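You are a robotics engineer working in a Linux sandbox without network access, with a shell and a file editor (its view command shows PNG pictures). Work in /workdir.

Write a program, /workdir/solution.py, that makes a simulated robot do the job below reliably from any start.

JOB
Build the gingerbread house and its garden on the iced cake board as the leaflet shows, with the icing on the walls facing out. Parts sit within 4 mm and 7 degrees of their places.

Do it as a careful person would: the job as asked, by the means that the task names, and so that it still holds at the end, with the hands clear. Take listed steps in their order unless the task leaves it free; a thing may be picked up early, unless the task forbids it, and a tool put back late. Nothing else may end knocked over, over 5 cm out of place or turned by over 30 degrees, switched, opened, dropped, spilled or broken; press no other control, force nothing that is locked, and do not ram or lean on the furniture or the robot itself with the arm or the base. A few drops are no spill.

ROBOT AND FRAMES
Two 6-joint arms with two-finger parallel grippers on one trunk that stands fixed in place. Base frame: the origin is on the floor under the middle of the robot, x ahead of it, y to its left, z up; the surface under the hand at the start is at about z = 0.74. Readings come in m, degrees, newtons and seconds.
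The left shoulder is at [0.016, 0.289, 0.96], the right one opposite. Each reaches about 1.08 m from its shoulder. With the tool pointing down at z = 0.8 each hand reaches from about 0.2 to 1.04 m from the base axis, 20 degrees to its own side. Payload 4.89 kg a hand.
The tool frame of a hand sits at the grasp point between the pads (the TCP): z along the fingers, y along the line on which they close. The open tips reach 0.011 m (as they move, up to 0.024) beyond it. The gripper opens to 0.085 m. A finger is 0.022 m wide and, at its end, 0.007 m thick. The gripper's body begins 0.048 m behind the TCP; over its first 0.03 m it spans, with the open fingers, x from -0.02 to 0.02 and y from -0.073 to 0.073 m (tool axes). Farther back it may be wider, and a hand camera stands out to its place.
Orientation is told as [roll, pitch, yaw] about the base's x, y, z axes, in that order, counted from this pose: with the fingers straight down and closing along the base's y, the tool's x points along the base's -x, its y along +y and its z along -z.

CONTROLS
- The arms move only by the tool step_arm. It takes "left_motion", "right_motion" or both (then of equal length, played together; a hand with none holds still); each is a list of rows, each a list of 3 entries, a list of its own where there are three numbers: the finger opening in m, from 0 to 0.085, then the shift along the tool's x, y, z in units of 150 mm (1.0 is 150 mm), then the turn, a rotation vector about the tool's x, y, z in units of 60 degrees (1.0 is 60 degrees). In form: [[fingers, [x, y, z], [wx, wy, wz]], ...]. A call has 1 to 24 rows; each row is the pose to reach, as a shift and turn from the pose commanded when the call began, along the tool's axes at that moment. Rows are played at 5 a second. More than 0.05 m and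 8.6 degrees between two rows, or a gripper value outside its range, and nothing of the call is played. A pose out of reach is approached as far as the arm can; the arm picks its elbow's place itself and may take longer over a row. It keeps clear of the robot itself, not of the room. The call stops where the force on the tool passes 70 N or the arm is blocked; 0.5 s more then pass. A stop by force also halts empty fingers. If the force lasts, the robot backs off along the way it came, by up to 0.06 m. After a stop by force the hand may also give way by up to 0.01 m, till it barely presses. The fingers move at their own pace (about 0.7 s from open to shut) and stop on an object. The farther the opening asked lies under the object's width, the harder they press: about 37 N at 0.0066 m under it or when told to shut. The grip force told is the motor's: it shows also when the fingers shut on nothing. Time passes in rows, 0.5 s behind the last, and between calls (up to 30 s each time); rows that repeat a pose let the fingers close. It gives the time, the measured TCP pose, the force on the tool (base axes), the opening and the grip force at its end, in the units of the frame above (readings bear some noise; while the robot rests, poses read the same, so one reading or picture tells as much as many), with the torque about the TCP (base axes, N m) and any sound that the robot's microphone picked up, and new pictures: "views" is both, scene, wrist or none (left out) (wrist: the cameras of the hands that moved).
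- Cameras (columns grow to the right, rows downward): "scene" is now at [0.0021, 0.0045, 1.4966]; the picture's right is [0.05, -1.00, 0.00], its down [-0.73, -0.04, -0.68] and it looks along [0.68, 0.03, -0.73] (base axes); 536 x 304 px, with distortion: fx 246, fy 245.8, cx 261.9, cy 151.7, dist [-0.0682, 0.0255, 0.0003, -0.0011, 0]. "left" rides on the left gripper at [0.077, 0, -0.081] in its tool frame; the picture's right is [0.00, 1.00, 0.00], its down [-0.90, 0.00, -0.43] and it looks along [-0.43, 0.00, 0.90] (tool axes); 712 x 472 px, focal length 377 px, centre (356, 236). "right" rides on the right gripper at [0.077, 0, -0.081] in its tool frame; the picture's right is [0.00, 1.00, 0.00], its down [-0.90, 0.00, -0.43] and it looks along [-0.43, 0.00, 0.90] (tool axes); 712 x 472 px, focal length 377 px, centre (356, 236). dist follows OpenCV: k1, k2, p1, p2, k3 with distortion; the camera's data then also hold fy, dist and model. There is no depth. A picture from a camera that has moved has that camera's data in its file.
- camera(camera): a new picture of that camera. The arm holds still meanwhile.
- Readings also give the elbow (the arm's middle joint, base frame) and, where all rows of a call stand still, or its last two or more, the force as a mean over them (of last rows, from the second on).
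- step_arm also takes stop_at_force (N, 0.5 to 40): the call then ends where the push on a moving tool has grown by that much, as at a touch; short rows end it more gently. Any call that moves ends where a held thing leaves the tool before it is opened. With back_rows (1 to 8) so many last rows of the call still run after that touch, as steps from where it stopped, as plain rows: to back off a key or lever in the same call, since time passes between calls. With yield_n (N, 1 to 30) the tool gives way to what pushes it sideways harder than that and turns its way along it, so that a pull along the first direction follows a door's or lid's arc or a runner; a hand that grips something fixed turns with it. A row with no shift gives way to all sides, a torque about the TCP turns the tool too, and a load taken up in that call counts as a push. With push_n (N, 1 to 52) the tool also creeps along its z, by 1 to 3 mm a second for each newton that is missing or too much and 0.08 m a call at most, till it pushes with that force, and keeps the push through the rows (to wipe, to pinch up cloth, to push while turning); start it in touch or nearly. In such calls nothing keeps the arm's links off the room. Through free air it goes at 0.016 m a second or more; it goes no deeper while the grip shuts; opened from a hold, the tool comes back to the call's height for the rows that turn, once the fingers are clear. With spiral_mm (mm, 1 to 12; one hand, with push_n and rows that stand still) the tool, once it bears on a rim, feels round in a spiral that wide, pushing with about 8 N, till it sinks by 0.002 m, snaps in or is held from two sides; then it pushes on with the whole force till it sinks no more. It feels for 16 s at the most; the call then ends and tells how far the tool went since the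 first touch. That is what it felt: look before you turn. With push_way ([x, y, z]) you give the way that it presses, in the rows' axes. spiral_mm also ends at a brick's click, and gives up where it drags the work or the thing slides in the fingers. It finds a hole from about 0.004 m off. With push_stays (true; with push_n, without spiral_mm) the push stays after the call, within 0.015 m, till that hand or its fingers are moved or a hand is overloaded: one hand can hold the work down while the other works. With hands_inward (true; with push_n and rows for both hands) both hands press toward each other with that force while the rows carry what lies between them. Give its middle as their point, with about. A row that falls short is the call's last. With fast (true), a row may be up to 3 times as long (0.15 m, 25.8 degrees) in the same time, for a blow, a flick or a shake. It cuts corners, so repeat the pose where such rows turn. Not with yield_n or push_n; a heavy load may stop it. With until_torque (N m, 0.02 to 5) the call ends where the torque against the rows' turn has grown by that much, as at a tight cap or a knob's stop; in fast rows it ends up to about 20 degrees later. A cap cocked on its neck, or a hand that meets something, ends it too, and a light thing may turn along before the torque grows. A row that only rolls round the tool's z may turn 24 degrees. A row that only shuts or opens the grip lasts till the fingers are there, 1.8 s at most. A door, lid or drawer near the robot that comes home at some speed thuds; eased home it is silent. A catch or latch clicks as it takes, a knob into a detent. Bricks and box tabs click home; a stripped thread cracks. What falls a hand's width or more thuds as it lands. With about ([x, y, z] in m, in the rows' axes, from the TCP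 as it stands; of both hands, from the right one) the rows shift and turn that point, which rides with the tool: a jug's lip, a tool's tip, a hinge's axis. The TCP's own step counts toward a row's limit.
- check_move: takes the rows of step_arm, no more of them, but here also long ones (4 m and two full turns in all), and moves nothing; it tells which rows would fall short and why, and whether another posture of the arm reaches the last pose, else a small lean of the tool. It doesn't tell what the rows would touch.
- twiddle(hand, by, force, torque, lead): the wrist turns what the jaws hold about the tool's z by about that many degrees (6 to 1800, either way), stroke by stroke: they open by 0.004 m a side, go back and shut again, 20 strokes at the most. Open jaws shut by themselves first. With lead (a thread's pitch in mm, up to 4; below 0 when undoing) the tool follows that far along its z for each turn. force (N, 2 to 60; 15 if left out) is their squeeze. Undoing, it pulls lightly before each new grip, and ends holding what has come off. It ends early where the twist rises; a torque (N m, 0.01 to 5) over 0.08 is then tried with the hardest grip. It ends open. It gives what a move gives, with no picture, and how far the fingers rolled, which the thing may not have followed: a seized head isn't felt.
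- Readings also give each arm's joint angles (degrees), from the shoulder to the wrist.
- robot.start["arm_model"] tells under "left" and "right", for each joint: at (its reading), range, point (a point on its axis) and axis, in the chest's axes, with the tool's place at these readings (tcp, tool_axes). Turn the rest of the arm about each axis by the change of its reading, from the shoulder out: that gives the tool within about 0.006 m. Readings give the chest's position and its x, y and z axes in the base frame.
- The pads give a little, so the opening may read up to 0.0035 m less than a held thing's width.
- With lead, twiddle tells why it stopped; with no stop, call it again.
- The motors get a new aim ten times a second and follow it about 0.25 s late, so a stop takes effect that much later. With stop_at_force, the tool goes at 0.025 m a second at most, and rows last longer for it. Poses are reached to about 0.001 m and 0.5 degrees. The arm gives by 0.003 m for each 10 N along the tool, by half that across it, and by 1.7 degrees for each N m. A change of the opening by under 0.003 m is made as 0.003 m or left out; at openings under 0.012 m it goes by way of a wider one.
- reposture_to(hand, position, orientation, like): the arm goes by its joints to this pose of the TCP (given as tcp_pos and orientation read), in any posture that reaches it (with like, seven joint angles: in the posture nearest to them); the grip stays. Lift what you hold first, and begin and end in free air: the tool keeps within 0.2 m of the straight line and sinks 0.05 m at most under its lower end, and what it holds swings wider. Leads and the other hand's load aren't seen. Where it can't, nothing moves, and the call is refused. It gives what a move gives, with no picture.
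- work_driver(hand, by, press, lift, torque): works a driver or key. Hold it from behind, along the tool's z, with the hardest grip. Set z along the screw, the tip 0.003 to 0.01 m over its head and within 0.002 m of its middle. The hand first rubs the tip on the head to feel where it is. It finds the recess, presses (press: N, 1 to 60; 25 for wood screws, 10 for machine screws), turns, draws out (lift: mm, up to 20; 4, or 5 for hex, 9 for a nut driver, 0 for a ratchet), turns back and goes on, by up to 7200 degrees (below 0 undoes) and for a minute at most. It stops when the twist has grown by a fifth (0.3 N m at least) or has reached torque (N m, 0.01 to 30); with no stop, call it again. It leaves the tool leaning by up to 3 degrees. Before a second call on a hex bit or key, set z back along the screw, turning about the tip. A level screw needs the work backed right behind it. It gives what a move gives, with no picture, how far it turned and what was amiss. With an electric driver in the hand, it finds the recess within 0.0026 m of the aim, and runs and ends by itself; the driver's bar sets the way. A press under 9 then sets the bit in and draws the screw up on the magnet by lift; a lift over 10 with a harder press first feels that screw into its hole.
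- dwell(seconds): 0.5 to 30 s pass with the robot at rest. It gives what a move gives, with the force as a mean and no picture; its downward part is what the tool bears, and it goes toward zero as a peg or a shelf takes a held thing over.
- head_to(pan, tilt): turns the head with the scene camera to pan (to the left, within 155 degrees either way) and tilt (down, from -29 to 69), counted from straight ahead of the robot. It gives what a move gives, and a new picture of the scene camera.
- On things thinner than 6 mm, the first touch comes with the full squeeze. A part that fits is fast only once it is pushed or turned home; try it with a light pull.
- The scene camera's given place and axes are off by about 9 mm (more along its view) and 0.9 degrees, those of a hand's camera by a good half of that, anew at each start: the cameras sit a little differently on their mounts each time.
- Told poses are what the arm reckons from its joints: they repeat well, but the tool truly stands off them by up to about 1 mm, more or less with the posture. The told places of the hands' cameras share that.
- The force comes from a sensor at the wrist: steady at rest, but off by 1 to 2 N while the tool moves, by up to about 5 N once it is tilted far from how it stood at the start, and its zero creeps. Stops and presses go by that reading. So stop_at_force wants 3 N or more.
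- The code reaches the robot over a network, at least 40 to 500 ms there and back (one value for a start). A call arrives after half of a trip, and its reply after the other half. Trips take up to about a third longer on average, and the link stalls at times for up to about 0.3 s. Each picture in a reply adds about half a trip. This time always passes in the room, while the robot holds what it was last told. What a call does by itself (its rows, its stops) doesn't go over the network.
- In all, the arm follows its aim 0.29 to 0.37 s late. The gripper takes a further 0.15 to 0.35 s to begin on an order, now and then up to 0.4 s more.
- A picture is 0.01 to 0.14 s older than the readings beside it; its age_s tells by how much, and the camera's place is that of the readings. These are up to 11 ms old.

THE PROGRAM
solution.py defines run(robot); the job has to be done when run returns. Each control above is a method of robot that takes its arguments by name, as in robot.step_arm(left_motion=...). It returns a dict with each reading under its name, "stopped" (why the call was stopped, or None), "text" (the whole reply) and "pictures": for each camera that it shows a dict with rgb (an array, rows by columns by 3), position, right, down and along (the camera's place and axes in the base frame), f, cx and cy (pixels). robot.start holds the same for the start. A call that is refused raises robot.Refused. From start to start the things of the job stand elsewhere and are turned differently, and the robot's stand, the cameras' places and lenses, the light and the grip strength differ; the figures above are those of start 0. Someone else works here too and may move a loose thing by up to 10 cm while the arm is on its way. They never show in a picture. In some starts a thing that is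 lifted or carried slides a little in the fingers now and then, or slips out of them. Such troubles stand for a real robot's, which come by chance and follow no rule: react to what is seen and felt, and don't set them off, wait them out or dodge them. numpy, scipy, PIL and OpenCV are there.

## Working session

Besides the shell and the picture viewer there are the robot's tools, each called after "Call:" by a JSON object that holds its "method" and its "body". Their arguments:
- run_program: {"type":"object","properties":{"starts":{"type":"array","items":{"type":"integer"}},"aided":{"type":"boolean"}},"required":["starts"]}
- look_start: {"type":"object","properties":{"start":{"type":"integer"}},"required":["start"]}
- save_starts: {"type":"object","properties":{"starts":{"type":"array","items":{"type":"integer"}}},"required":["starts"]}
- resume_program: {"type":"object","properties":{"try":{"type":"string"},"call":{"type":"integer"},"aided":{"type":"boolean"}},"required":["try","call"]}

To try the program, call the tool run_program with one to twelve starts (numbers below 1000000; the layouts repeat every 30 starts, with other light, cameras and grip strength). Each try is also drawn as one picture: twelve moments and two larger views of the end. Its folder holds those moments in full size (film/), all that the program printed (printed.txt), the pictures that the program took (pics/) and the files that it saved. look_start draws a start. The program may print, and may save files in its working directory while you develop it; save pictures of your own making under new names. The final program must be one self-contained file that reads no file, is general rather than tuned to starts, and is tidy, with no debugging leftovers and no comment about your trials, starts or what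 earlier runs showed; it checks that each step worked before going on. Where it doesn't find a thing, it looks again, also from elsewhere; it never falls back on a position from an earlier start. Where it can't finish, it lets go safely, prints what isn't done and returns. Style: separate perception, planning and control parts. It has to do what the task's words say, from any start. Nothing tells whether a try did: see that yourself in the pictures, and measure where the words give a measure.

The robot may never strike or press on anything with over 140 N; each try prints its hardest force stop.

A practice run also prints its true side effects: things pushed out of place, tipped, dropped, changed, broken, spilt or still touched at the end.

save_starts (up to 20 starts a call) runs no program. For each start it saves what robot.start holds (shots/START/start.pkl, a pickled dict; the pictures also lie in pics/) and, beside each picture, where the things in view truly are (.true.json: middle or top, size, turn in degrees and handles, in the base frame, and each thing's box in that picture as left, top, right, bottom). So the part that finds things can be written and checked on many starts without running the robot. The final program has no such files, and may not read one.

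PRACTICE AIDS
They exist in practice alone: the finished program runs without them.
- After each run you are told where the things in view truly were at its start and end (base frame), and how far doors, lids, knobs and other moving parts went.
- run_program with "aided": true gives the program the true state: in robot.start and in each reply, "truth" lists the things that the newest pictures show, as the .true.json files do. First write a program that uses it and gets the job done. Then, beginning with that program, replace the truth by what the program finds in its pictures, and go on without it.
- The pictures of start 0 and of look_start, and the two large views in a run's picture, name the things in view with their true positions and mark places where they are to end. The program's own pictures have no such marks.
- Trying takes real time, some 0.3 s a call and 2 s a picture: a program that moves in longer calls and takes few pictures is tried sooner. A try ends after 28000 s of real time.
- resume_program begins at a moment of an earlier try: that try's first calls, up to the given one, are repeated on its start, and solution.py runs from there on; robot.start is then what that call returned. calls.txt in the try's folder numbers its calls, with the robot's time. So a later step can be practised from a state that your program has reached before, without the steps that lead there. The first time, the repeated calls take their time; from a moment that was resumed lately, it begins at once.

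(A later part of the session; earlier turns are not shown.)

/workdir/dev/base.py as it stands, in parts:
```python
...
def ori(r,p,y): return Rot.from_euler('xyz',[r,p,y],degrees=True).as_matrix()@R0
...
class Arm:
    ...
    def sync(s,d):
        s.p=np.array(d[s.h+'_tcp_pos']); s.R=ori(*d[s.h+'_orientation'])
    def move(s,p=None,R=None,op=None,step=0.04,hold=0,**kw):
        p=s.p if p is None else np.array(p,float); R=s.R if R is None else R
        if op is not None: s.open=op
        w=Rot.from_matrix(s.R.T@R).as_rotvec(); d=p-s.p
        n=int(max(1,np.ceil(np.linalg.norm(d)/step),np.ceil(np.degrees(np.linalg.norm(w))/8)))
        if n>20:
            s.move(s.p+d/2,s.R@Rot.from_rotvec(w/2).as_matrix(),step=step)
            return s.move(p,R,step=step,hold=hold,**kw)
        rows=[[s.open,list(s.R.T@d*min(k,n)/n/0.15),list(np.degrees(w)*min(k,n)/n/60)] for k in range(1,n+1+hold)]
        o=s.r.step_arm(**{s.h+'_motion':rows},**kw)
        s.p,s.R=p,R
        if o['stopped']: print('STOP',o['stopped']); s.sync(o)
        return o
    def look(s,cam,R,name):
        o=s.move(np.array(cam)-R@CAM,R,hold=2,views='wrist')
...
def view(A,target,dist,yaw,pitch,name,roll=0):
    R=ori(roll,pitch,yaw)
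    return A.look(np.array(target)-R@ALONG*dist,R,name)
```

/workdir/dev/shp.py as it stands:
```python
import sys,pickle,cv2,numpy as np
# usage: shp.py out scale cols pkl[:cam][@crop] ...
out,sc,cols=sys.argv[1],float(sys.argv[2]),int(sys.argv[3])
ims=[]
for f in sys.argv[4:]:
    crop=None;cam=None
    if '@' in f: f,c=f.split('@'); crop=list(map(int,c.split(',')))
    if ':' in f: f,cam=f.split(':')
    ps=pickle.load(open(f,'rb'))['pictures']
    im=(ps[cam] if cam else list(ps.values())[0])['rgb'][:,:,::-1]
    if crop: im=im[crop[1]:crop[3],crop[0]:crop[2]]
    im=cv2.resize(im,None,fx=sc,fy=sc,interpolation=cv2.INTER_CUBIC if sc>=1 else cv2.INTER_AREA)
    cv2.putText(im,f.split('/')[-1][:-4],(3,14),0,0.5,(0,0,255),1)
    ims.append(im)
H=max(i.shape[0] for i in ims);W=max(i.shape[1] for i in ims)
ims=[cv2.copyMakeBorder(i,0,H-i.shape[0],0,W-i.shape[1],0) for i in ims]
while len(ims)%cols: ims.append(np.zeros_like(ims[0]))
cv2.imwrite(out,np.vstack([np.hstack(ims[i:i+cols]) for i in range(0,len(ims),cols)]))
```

View /workdir/v/a.png

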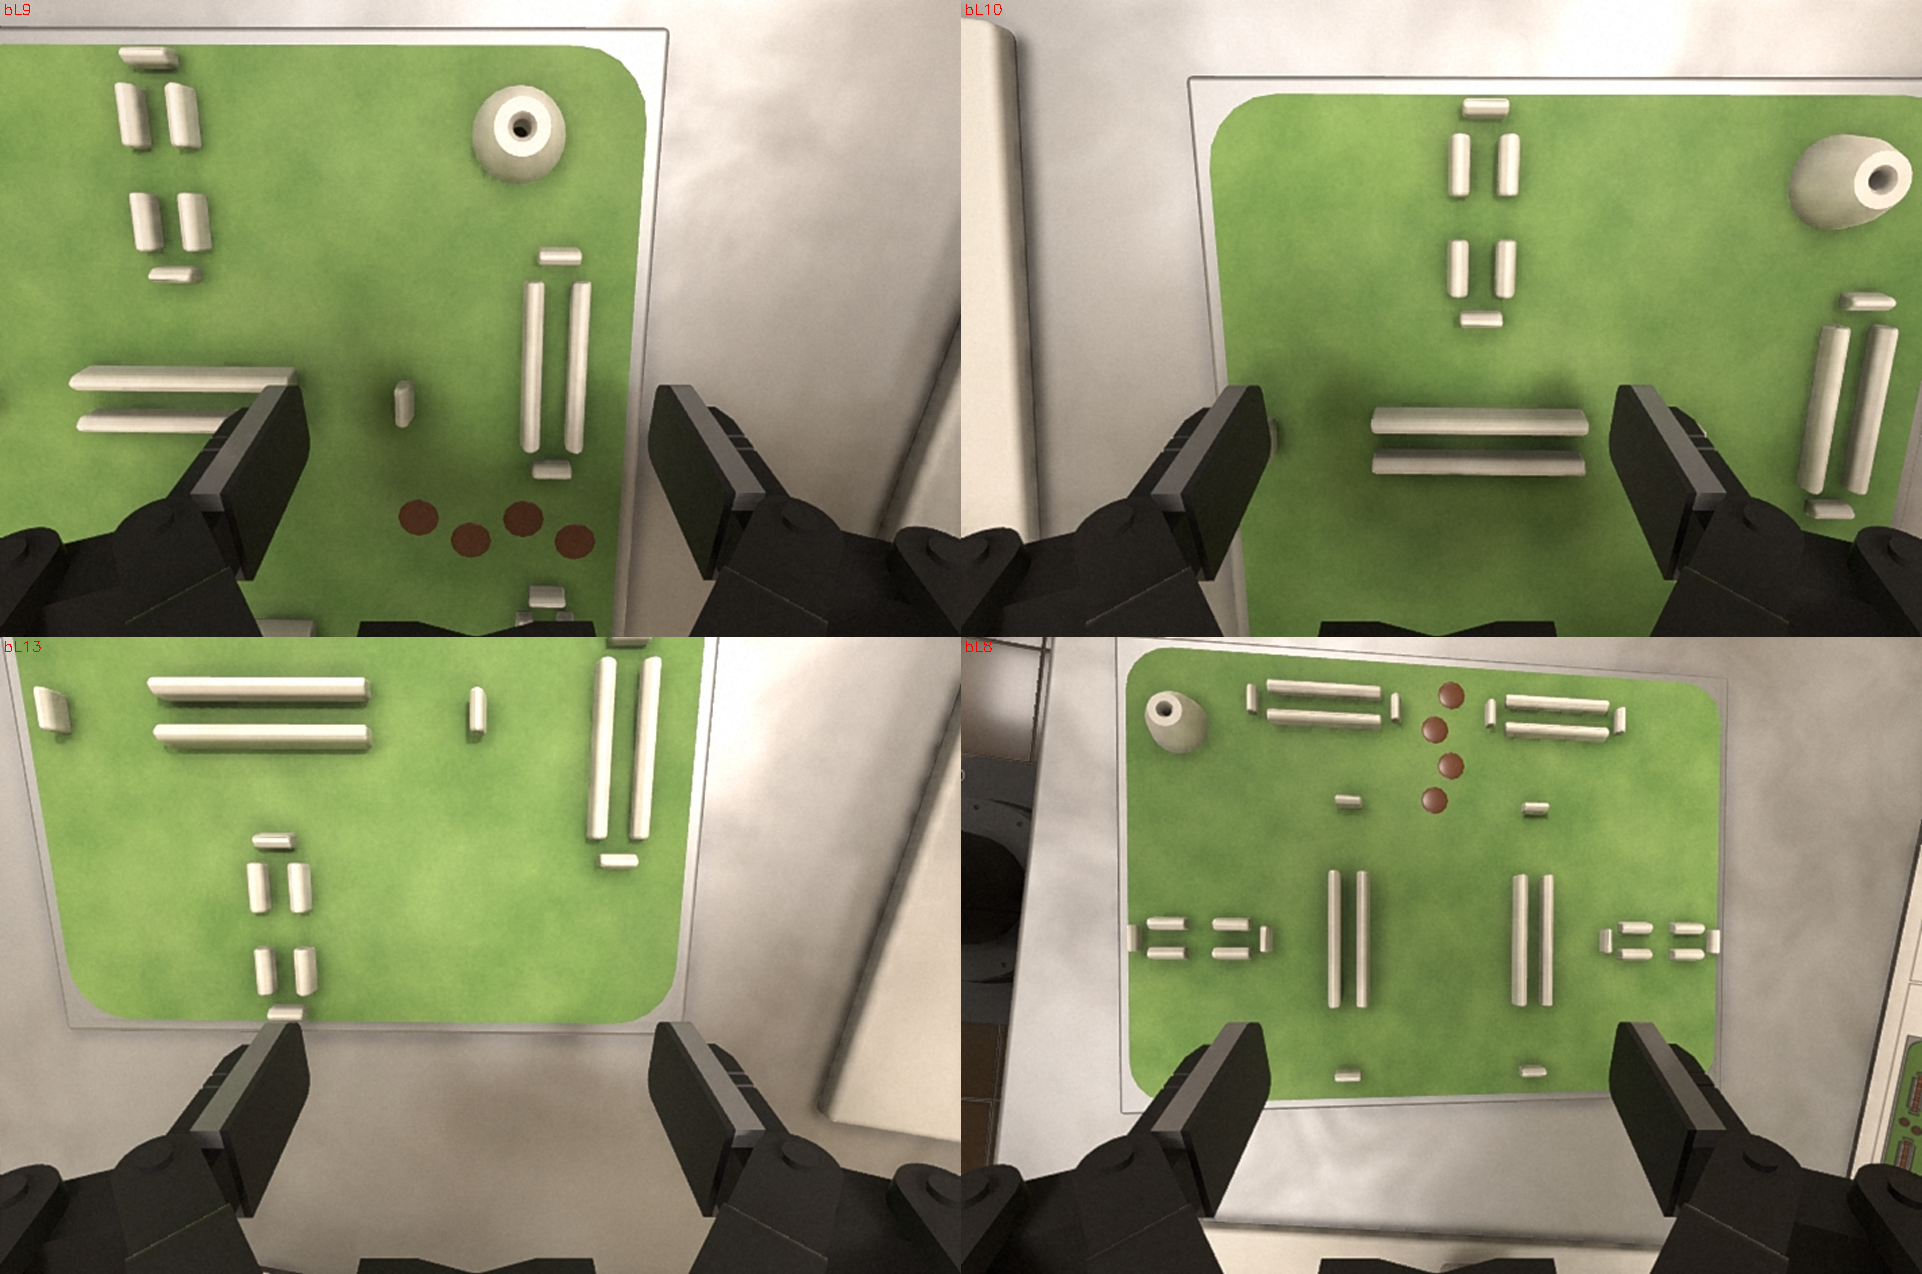

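View /workdir/v/b.png

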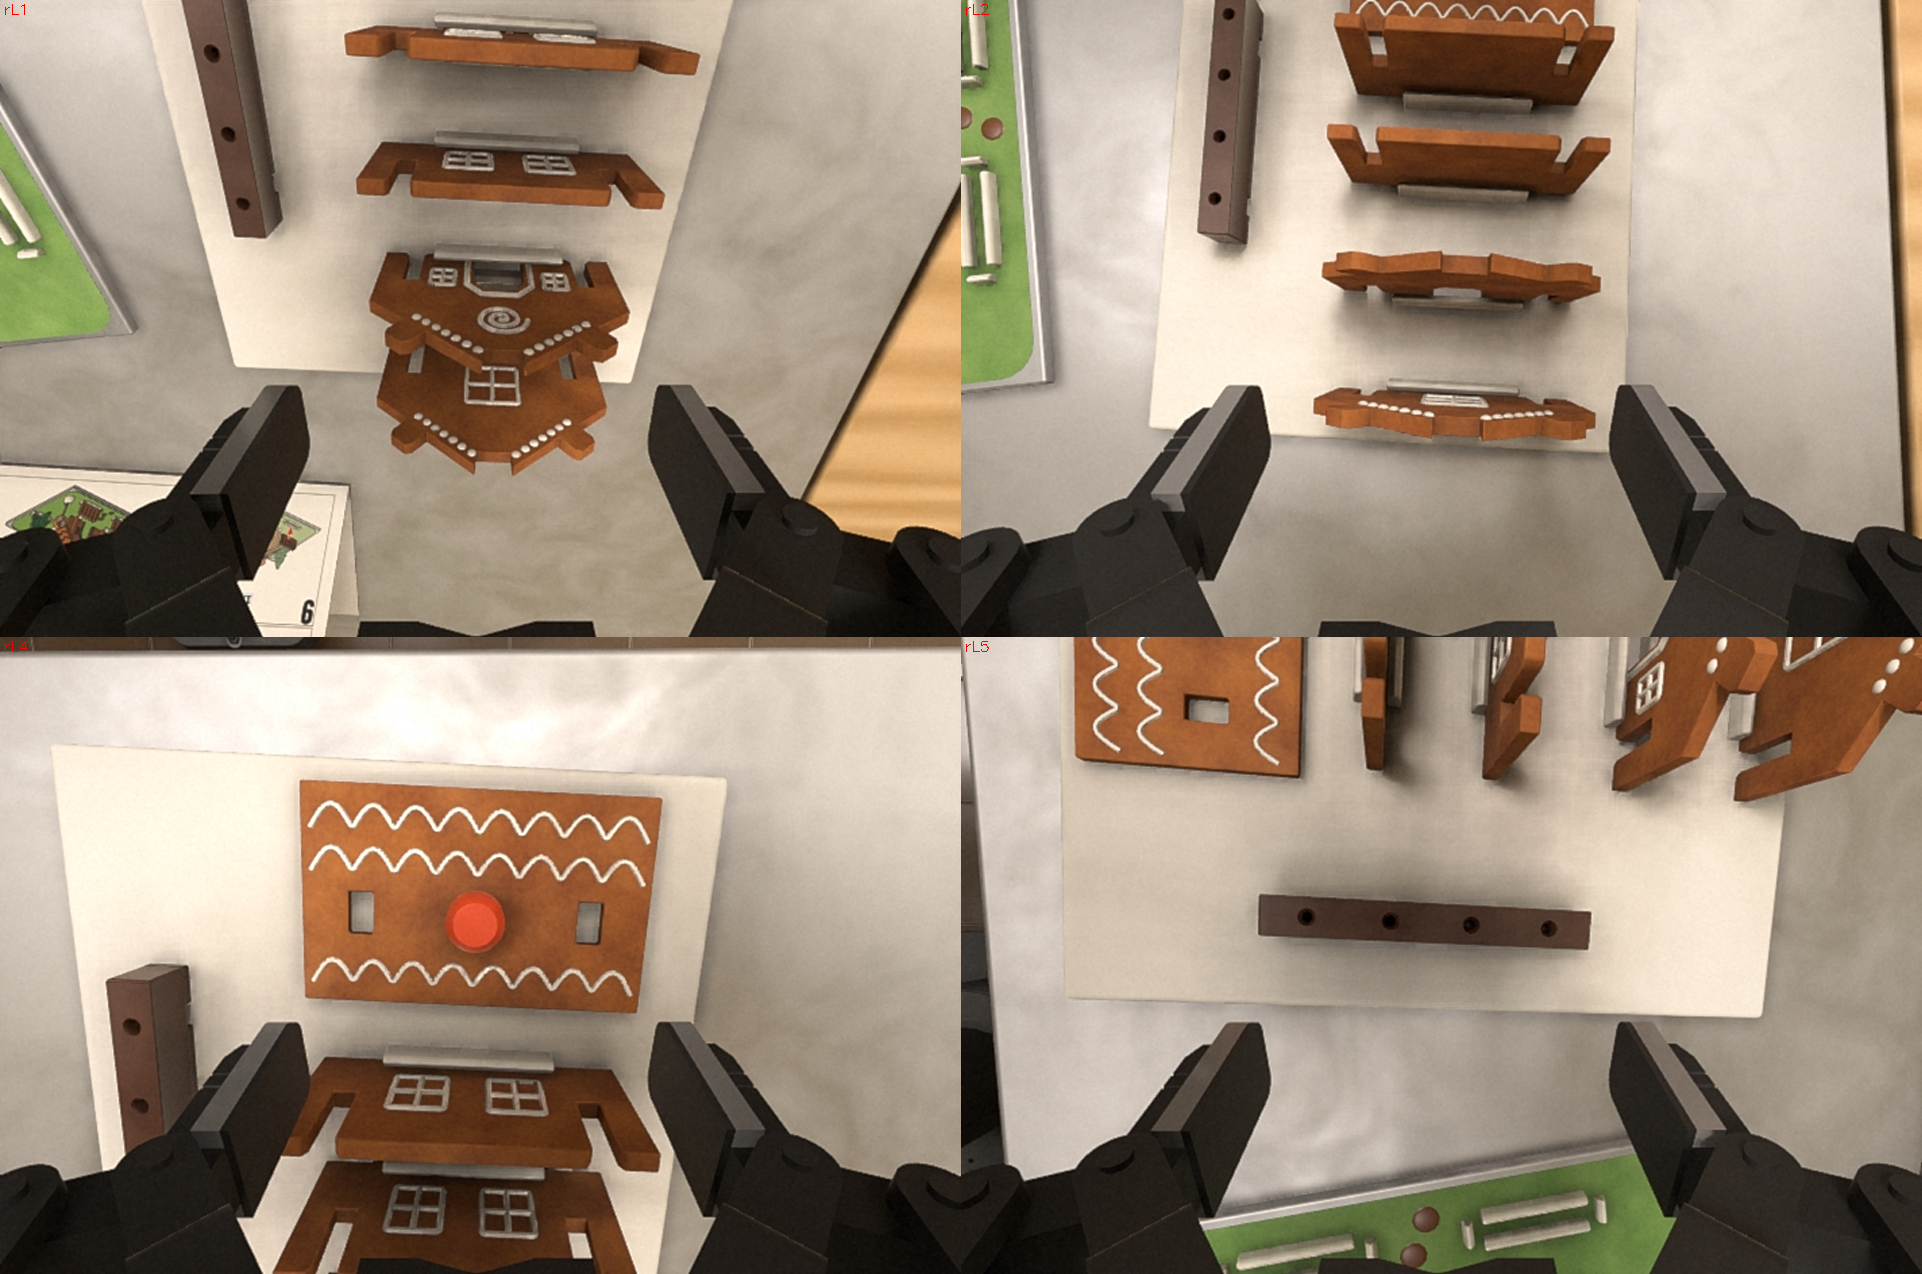

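View /workdir/v/c.png

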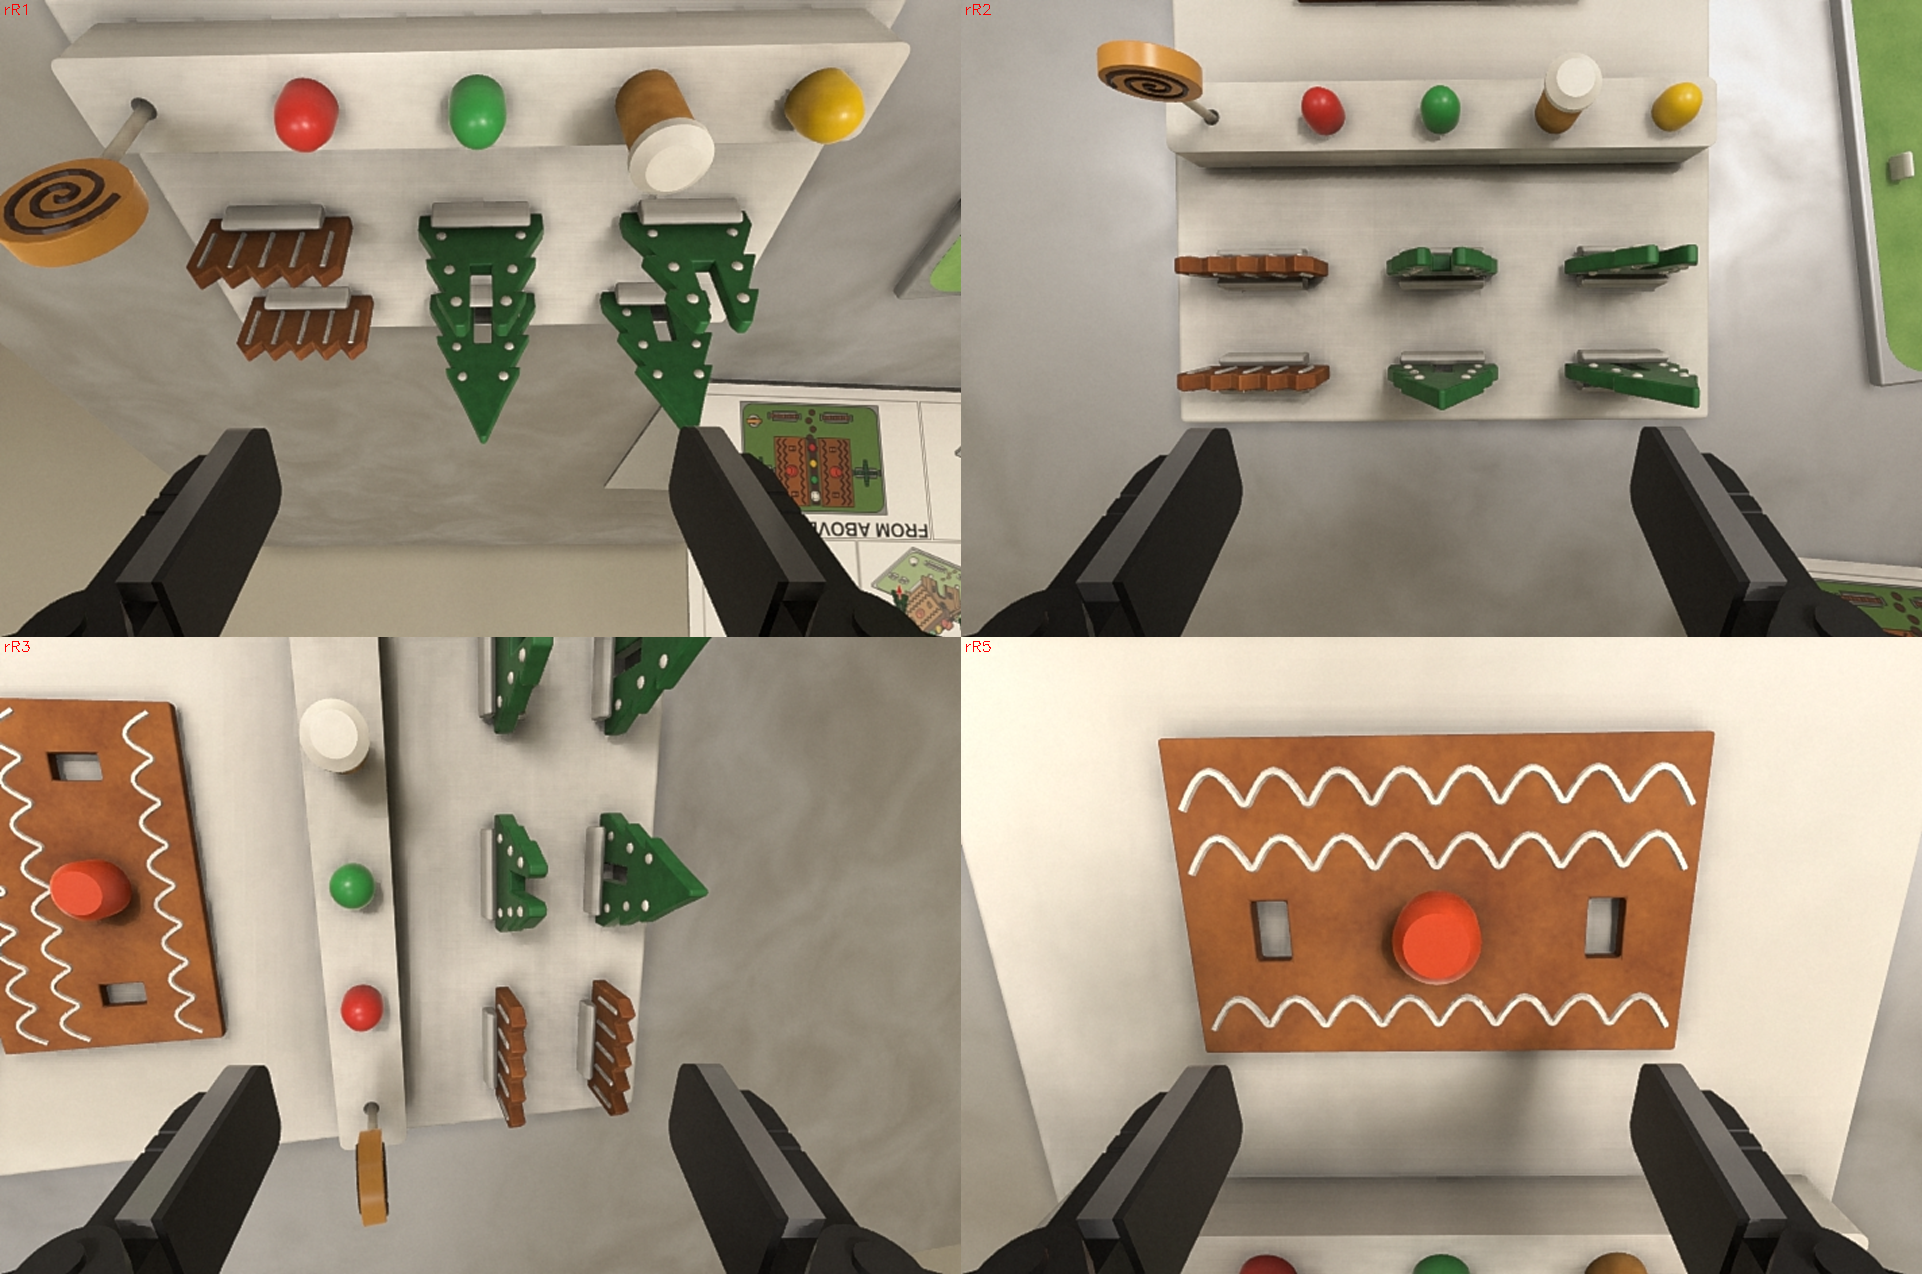

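```bash
cd /workdir && python3 - <<'E'
s=open('dev/base.py').read()
s=s.replace("""        if o['stopped']: print('STOP',o['stopped']); s.sync(o)
""","""        if o['stopped']: print('STOP',o['stopped']); s.sync(o)
        elif np.linalg.norm(np.array(o[s.h+'_tcp_pos'])-p)>0.003: print('SHORT',p,o[s.h+'_tcp_pos'],o['text'][:300]); s.sync(o)
""")
open('dev/base.py','w').write(s)
E
cat dev/base.py > solution.py; cat >> solution.py <<'E'
def rep(A,o,t):
    h=A.h; print(t,'t',o['time_s'],'err',np.round((np.array(o[h+'_tcp_pos'])-A.p)*1000,1),o[h+'_orientation'],'F',o[h+'_force'],o.get(h+'_mean force'),'M',o[h+'_moment'],'op',o[h+'_opening'],o[h+'_gripper_force'],[ (k,v) for k,v in o.items() if 'sound' in k or 'hear' in k])
def run(robot):
    L=Arm(robot,'left'); R=Arm(robot,'right')
    for k in range(6): rep(L,L.move(L.p+[0.0003,0,0]),'dx')
    for k in range(4): rep(L,L.move(L.p+[0,0.0003,0],hold=2),'dy')
    for k in range(2): rep(L,L.move(hold=4),'rest')
    for k in range(6): rep(L,L.move(L.p+[0,0,-0.005]),'dz')
    def show(A,B,name,p,yaw,op,cen,sgn,yaws=(0,)):
        p=np.array(p); Rg=ori(0,0,yaw)
        A.move([p[0],p[1],0.97],Rg,op=op)
        rep(A,A.move(p+[0,0,0.04]),name+' above')
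        rep(A,A.move(p,step=0.01,stop_at_force=6),name+' at')
        rep(A,A.move(op=0.0,hold=3),name+' shut')
        rep(A,A.move(p+[0,0,0.03],step=0.006,hold=3),name+' up')
        A.move([p[0],p[1],0.98])
        S=np.array([0.55,0.10*sgn,1.0])
        for k,y in enumerate(yaws):
            A.move(S,ori(0,0,y))
            view(B,S-[0,0,cen-0.015],0.185,90*sgn,-60,f'{name}{k}')
            if k==0: pickle.dump(robot.camera(camera=A.h),open(name+'_own.pkl','wb'))
        B.move(B.p-[0,0.08*sgn,0])
        A.move([p[0],p[1],0.98],Rg)
        A.move(p+[0,0,0.03])
        rep(A,A.move(p+[0,0,-0.003],step=0.003,stop_at_force=4),name+' down')
        rep(A,A.move(op=op,hold=3),name+' open')
        A.move([p[0],p[1],0.97])
    R.move([0.55,-0.2,1.05],ori(0,-60,90))
    show(L,R,'wall',[0.634,0.385,0.811],87,0.03,0.03,1)
    show(L,R,'door',[0.743,0.379,0.846],87,0.03,0.045,1)
    show(L,R,'window',[0.803,0.376,0.846],87,0.03,0.045,1)
    show(L,R,'ridge',[0.652,0.259,0.786],-3,0.04,0.02,1)
    show(L,R,'roof',[0.569,0.3886,0.783],-3,0.045,0.02,1)
    for k,op in enumerate((0.085,0.045,0.025,0.008)):
        L.move([0.55,0.15,1.0],ori(0,0,90),op=op,hold=4)
        view(R,[0.55,0.15,1.06],0.26,90,-60,f'grip{k}')
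    L.move([0.55,0.15,1.0],ori(0,0,0))
    view(R,[0.53,0.15,1.08],0.28,90,-60,f'grip4')
    R.move([0.55,-0.3,1.05],ori(0,0,0))
    L.move([0.55,0.2,1.05],ori(0,-60,-90))
    show(R,L,'low',[0.76,-0.28,0.812],-90,0.03,0.03,-1)
    show(R,L,'tall',[0.81,-0.28,0.829],-90,0.03,0.04,-1)
    show(R,L,'fence',[0.76,-0.365,0.795],-90,0.03,0.03,-1)
    show(R,L,'gum',[0.695,-0.28,0.801],-90,0.035,0.03,-1,(0,-90))
    show(R,L,'chim',[0.695,-0.23,0.812],-90,0.04,0.03,-1,(0,-90))
    show(R,L,'lolli',[0.696,-0.38,0.833],-90,0.03,0.04,-1,(0,-90))
E
```

```text
(no output)
```

Call:
{"method": "run_program", "body": {"starts": [0], "aided": true}}

```text
start 0: the program ran to its end; ended at 418 s after 202 calls; force stops 0; side effects: house roof broken; house gumdrop green broken; house chimney broken; house fence broken; picture: runs/006_start0/film.png
truly, at the start (base frame, m): iced cake board middle [0.659, 0.027, 0.752], turned -173.0 degrees; side wall middle [0.634, 0.385, 0.781], turned -93.0 degrees; side wall middle [0.684, 0.382, 0.781], turned -93.0 degrees; door gable middle [0.743, 0.379, 0.799], turned -93.0 degrees; window gable middle [0.803, 0.376, 0.799], turned -93.0 degrees; roof panel middle [0.561, 0.389, 0.761], turned -93.0 degrees; roof panel middle [0.59, -0.28, 0.761], turned -90.0 degrees; chocolate ridge bar middle [0.652, 0.259, 0.763], turned -93.0 degrees; gumdrop middle [0.695, -0.33, 0.777], turned -90.0 degrees; gumdrop middle [0.695, -0.18, 0.777], turned -90.0 degrees; gumdrop middle [0.695, -0.28, 0.777], turned -90.0 degrees; wafer chimney middle [0.695, -0.23, 0.785], turned -90.0 degrees; swirl lollipop middle [0.696, -0.38, 0.794], turned -90.0 degrees; low tree half middle [0.76, -0.195, 0.78], turned -90.0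 degrees; tall tree half middle [0.81, -0.195, 0.789], turned -90.0 degrees; low tree half middle [0.76, -0.28, 0.78], turned -90.0 degrees
truly, at the end (base frame, m): iced cake board middle [0.659, 0.027, 0.752], turned -173.0 degrees; side wall middle [0.635, 0.385, 0.781], turned -93.0 degrees; side wall middle [0.684, 0.382, 0.781], turned -93.0 degrees; door gable middle [0.743, 0.379, 0.799], turned -93.0 degrees; window gable middle [0.803, 0.377, 0.799], turned -93.0 degrees; roof panel middle [0.561, 0.39, 0.761], turned -93.0 degrees; roof panel middle [0.59, -0.28, 0.761], turned -90.0 degrees; chocolate ridge bar middle [0.652, 0.259, 0.763], turned -93.0 degrees; gumdrop middle [0.695, -0.33, 0.777], turned -90.0 degrees; gumdrop middle [0.696, -0.28, 0.777], turned -90.0 degrees; wafer chimney middle [-8.205, 12.247, -59.977], turned -90.0 degrees; swirl lollipop middle [0.698, -0.38, 0.794], turned -91.0 degrees; low tree half middle [0.76, -0.195, 0.78], turned -90.0 degrees; tall tree half middle [0.81, -0.195, 0.789], turned -90.0 degrees; low tree half middle [0.761, -0.28, 0.78], turned -90.0 degrees; tall tree half middle [0.812, -0.28, 0.789], turned -90.0 degrees
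row's line, as far along as the tool got
gum down t 344.4 err [0. 0. 0.] [-0.1, -0.2, -90.0] F [0.4, 0.4, 0.6] None M [-0.04, 0.05, 0.0] op 0.0127 36.4 []
gum open t 347.0 err [0. 0. 0.] [-0.1, -0.2, -90.0] F [0.6, 0.1, -0.5] [0.21, 0.34, 0.07] M [0.0, 0.09, 0.0] op 0.0352 0.0 []
chim above t 351.7 err [0.2 0.  0.5] [-0.1, -0.2, -90.0] F [0.8, 0.1, -0.3] None M [0.0, 0.12, -0.01] op 0.04 0.1 []
chim at t 354.2 err [ 0.3 -0.3 -0.3] [-0.1, -0.2, -90.0] F [-0.2, -0.2, -0.3] None M [0.03, -0.01, 0.0] op 0.04 0.0 []
chim shut t 356.5 err [ 0.3 -0.4 -0.3] [-0.1, 0.3, -90.0] F [0.2, -0.2, -0.3] [0.02, 0.19, -0.19] M [0.03, 0.04, 0.0] op 0.014 36.5 [('heard', 'crash')]
chim up t 359.2 err [ 0.4 -0.3 -0.3] [-0.1, 0.3, -90.0] F [-0.3, -0.2, -1.2] [-0.1, -0.09, -1.48] M [0.04, -0.03, -0.01] op 0.014 36.1 []
chim0 [ 0.55   -0.0242  1.0257] [0.5487, -0.0238, 1.0276] [-0.4, -60.2, -89.8] [11.2, 17.6, 0.0, 111.8, 147.7, 31.5, -68.6]
chim1 [ 0.55   -0.0242  1.0257] [0.5488, -0.0237, 1.0277] [-0.4, -60.3, -89.9] [11.2, 17.6, 0.0, 111.9, 147.7, 31.5, -68.5]
chim down t 379.6 err [ 0.  -0.4 -0.5] [0.0, 0.0, -90.0] F [-0.4, -0.5, -0.7] None M [0.08, -0.05, -0.01] op 0.014 37.0 []
chim open t 381.9 err [ 0.  -0.4 -0.5] [0.0, 0.0, -90.0] F [-0.3, -0.6, -0.8] [-0.5, -0.74, -0.68] M [0.1, -0.04, 0.0] op 0.0396 0.0 []
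lolli above t 387.1 err [-0.8 -0.3  0. ] [-0.1, 0.0, -90.0] F [0.3, 0.4, -0.5] None M [-0.04, 0.04, -0.01] op 0.0296 0.1 []
lolli at t 389.6 err [-0.6 -0.2  0. ] [0.0, 0.0, -90.0] F [0.3, 0.2, -0.2] None M [0.0, 0.05, 0.0] op 0.0296 0.0 []
lolli shut t 391.9 err [-0.7 -0.1 -0.1] [-0.1, 0.0, -90.0] F [-0.3, 0.0, 0.0] [-0.16, 0.1, -0.26] M [0.02, 0.12, -0.01] op 0.0064 36.0 []
lolli up t 394.6 err [-0.4 -0.2 -0.4] [0.0, 0.0, -90.0] F [0.6, -0.1, -1.0] [0.62, 0.0, -1.2] M [0.02, 0.09, -0.02] op 0.0064 35.4 []
lolli0 [ 0.55   -0.0242  1.0157] [0.5488, -0.0239, 1.0173] [-0.4, -60.2, -89.8] [11.2, 18.5, 0.0, 112.5, 149.3, 31.5, -68.6]
lolli1 [ 0.55   -0.0242  1.0157] [0.5488, -0.0237, 1.0173] [-0.4, -60.3, -89.8] [11.2, 18.5, 0.0, 112.5, 149.3, 31.5, -68.6]
STOP stopped in row 7 (right hand): the force on the tool changed by as much as was asked; the commanded pose now lies on the row's line, as far along as the tool got
lolli down t 414.2 err [0. 0. 0.] [0.0, 0.0, -90.2] F [-0.2, 0.0, -1.2] None M [0.01, 0.01, -0.02] op 0.0064 35.8 []
lolli open t 416.5 err [-0.1  0.   0. ] [0.0, 0.0, -90.2] F [-0.1, -0.3, -0.9] [-0.22, -0.18, -1.15] M [0.05, -0.01, -0.02] op 0.03 0.0 []
```

```bash
cd /workdir; P=runs/006_start0; head -18 $P/printed.txt | cut -c1-75; grep -E "shut| up |SHORT|heard" $P/printed.txt | cut -c1-200;  python3 dev/shp.py v/a.png 1.6 3 $P/{wall0,door0,window0,ridge0,roof0,low0,tall0,fence0,gum0,chim0,lolli0,lolli1}.pkl@156,110,556,360
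```

```text
dx t 1.7 err [-0.3  0.   0. ] [0.0, 0.1, 0.0] F [-0.1, 0.1, 0.2] None M [-0
dx t 2.8 err [ 0.1  0.  -0.2] [0.0, 0.1, 0.0] F [-0.5, 0.1, 0.0] None M [-0
dx t 3.9 err [-0.3  0.  -0.2] [0.0, 0.1, 0.0] F [-0.4, 0.2, 0.1] None M [-0
dx t 5.0 err [-0.6  0.  -0.2] [0.0, 0.1, 0.0] F [-0.3, 0.1, 0.0] None M [-0
dx t 6.1 err [ 0.1 -0.1  0. ] [0.0, 0.1, 0.0] F [-0.4, 0.4, -0.1] None M [-
dx t 7.2 err [-0.2 -0.1  0. ] [0.0, 0.1, 0.0] F [-0.4, 0.5, -0.1] None M [-
dy t 8.7 err [-0.2 -0.4  0. ] [0.0, 0.1, 0.0] F [-0.2, 0.3, -0.1] [-0.3, 0.
dy t 10.3 err [-0.2 -0.7  0. ] [0.0, 0.1, 0.0] F [-0.2, 0.5, 0.1] [-0.29, 0
dy t 11.8 err [-0.3 -0.1  0.1] [0.0, 0.1, 0.0] F [-0.2, -0.3, -0.3] [-0.36,
dy t 13.3 err [-0.3 -0.4  0. ] [0.0, 0.1, 0.0] F [-0.3, -0.1, -0.1] [-0.34,
rest t 15.2 err [-0.3 -0.4  0. ] [0.0, 0.1, 0.0] F [-0.2, -0.3, -0.2] [-0.3
rest t 17.1 err [-0.3 -0.4  0. ] [0.0, 0.1, 0.0] F [0.0, -0.2, 0.0] [-0.34,
dz t 18.2 err [-0.3 -0.4 -0.1] [0.0, 0.1, 0.0] F [0.3, -0.2, 0.5] None M [0
dz t 19.3 err [-0.5 -0.5 -0.5] [0.0, 0.1, 0.0] F [-0.2, -0.6, 0.4] None M [
dz t 20.5 err [ 0.1 -0.3 -0.1] [0.0, 0.1, 0.0] F [0.2, 0.2, 0.7] None M [-0
dz t 21.6 err [ 0.1 -0.4 -0.5] [0.0, 0.1, 0.0] F [0.3, -0.4, 0.7] None M [0
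dz t 22.7 err [ 0.  -0.5 -0.5] [0.0, 0.1, 0.0] F [0.4, 0.0, 0.2] None M [0.
dz t 23.8 err [-0.2 -0.5 -0.4] [0.0, 0.1, 0.0] F [0.0, 0.0, 0.6] None M [0.
wall shut t 36.9 err [ 0.1 -0.6 -0.4] [0.2, -0.1, 87.0] F [0.0, -0.3, 0.4] [-0.09, -0.43, 0.61] M [0.06, 0.02, 0.02] op 0.0052 34.2 []
wall up t 39.7 err [ 0.  -0.5 -0.3] [0.2, -0.1, 87.0] F [-0.3, -0.1, -0.6] [-0.4, -0.05, -0.46] M [0.02, -0.03, -0.02] op 0.0052 34.6 []
door shut t 68.6 err [ 0.  -0.1  0. ] [0.2, 0.0, 87.3] F [-0.2, 0.8, -0.1] [-0.07, 0.8, 0.18] M [-0.09, -0.03, 0.0] op 0.0044 34.7 []
door up t 71.3 err [-0.3  0.1 -0.6] [0.2, 0.0, 87.3] F [0.3, 0.3, -0.2] [0.13, 0.18, -0.21] M [-0.04, 0.03, -0.01] op 0.0044 34.5 []
window shut t 99.4 err [-0.5 -0.1  0.2] [-0.3, 0.1, 87.0] F [-0.4, -0.1, 0.5] [-0.46, -0.02, 0.53] M [0.02, -0.06, 0.0] op 0.0052 35.4 []
window up t 102.1 err [-0.8 -0.2 -0.1] [-0.3, 0.1, 87.0] F [-0.2, 0.0, -0.6] [-0.19, -0.12, -0.48] M [0.02, -0.02, -0.02] op 0.0052 35.5 []
ridge shut t 132.1 err [-0.9 -0.3 -0.3] [0.1, -0.1, -2.8] F [-0.1, 0.1, 0.8] [-0.12, 0.05, 0.93] M [0.0, 0.01, 0.01] op 0.0156 36.7 []
ridge up t 134.8 err [-0.3 -0.1 -0.2] [0.1, -0.2, -2.8] F [0.2, 0.1, -0.6] [0.13, 0.12, -0.35] M [-0.01, 0.04, -0.02] op 0.0156 37.2 []
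roof shut t 161.8 err [ 0.7  0.6 -0.1] [0.1, -0.1, -3.2] F [-0.4, 0.3, 1.5] [-0.22, -0.01, 0.93] M [0.04, -0.03, 0.02] op 0.0172 36.4 []
roof up t 164.5 err [ 0.8  0.6 -0.4] [0.1, -0.1, -3.2] F [-0.1, 0.2, -0.3] [-0.33, 0.27, -0.21] M [-0.03, -0.01, -0.01] op 0.0164 36.7 []
low shut t 225.2 err [-1.  -0.7  0.5] [-0.1, 0.0, -90.2] F [0.2, 0.6, 0.4] [0.19, 0.33, 0.49] M [-0.08, 0.04, -0.01] op 0.0048 33.8 []
low up t 228.0 err [-1.3 -0.6  0.2] [-0.1, 0.0, -90.2] F [0.5, 0.1, -1.3] [0.35, 0.07, -1.25] M [-0.01, 0.08, -0.03] op 0.0044 33.9 []
tall shut t 257.4 err [ 0.1  0.8 -0.4] [-0.4, -0.2, -89.9] F [0.7, -0.1, -0.4] [0.6, -0.21, -0.58] M [0.01, 0.11, -0.01] op 0.0048 34.6 []
tall up t 260.1 err [ 0.2  0.7 -0.5] [-0.4, -0.2, -89.9] F [0.1, 0.0, -0.5] [-0.02, -0.15, -0.61] M [-0.01, 0.04, -0.02] op 0.0048 34.0 []
fence shut t 289.1 err [-0.4  0.1 -0.1] [-0.2, 0.0, -90.3] F [0.3, -0.1, -0.1] [0.28, -0.46, -0.02] M [0.02, 0.05, -0.01] op 0.0092 36.7 [('heard', 'crash')]
fence up t 291.8 err [-0.8  0.2  0.4] [-0.2, 0.0, -90.3] F [0.4, -0.4, -1.2] [0.44, -0.34, -1.25] M [0.05, 0.08, -0.02] op 0.0092 36.6 []
gum shut t 321.1 err [-0.1  0.4  0.1] [-0.1, -0.2, -89.9] F [-0.3, -0.2, -0.2] [-0.26, 0.05, -0.22] M [0.01, -0.03, 0.0] op 0.0127 37.1 []
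gum up t 323.8 err [-0.3  0.3  0.1] [-0.1, -0.2, -89.9] F [0.4, 0.1, -0.8] [0.21, -0.17, -0.96] M [-0.01, 0.07, -0.02] op 0.0127 36.7 []
chim shut t 356.5 err [ 0.3 -0.4 -0.3] [-0.1, 0.3, -90.0] F [0.2, -0.2, -0.3] [0.02, 0.19, -0.19] M [0.03, 0.04, 0.0] op 0.014 36.5 [('heard', 'crash')]
chim up t 359.2 err [ 0.4 -0.3 -0.3] [-0.1, 0.3, -90.0] F [-0.3, -0.2, -1.2] [-0.1, -0.09, -1.48] M [0.04, -0.03, -0.01] op 0.014 36.1 []
lolli shut t 391.9 err [-0.7 -0.1 -0.1] [-0.1, 0.0, -90.0] F [-0.3, 0.0, 0.0] [-0.16, 0.1, -0.26] M [0.02, 0.12, -0.01] op 0.0064 36.0 []
lolli up t 394.6 err [-0.4 -0.2 -0.4] [0.0, 0.0, -90.0] F [0.6, -0.1, -1.0] [0.62, 0.0, -1.2] M [0.02, 0.09, -0.02] op 0.0064 35.4 []
```

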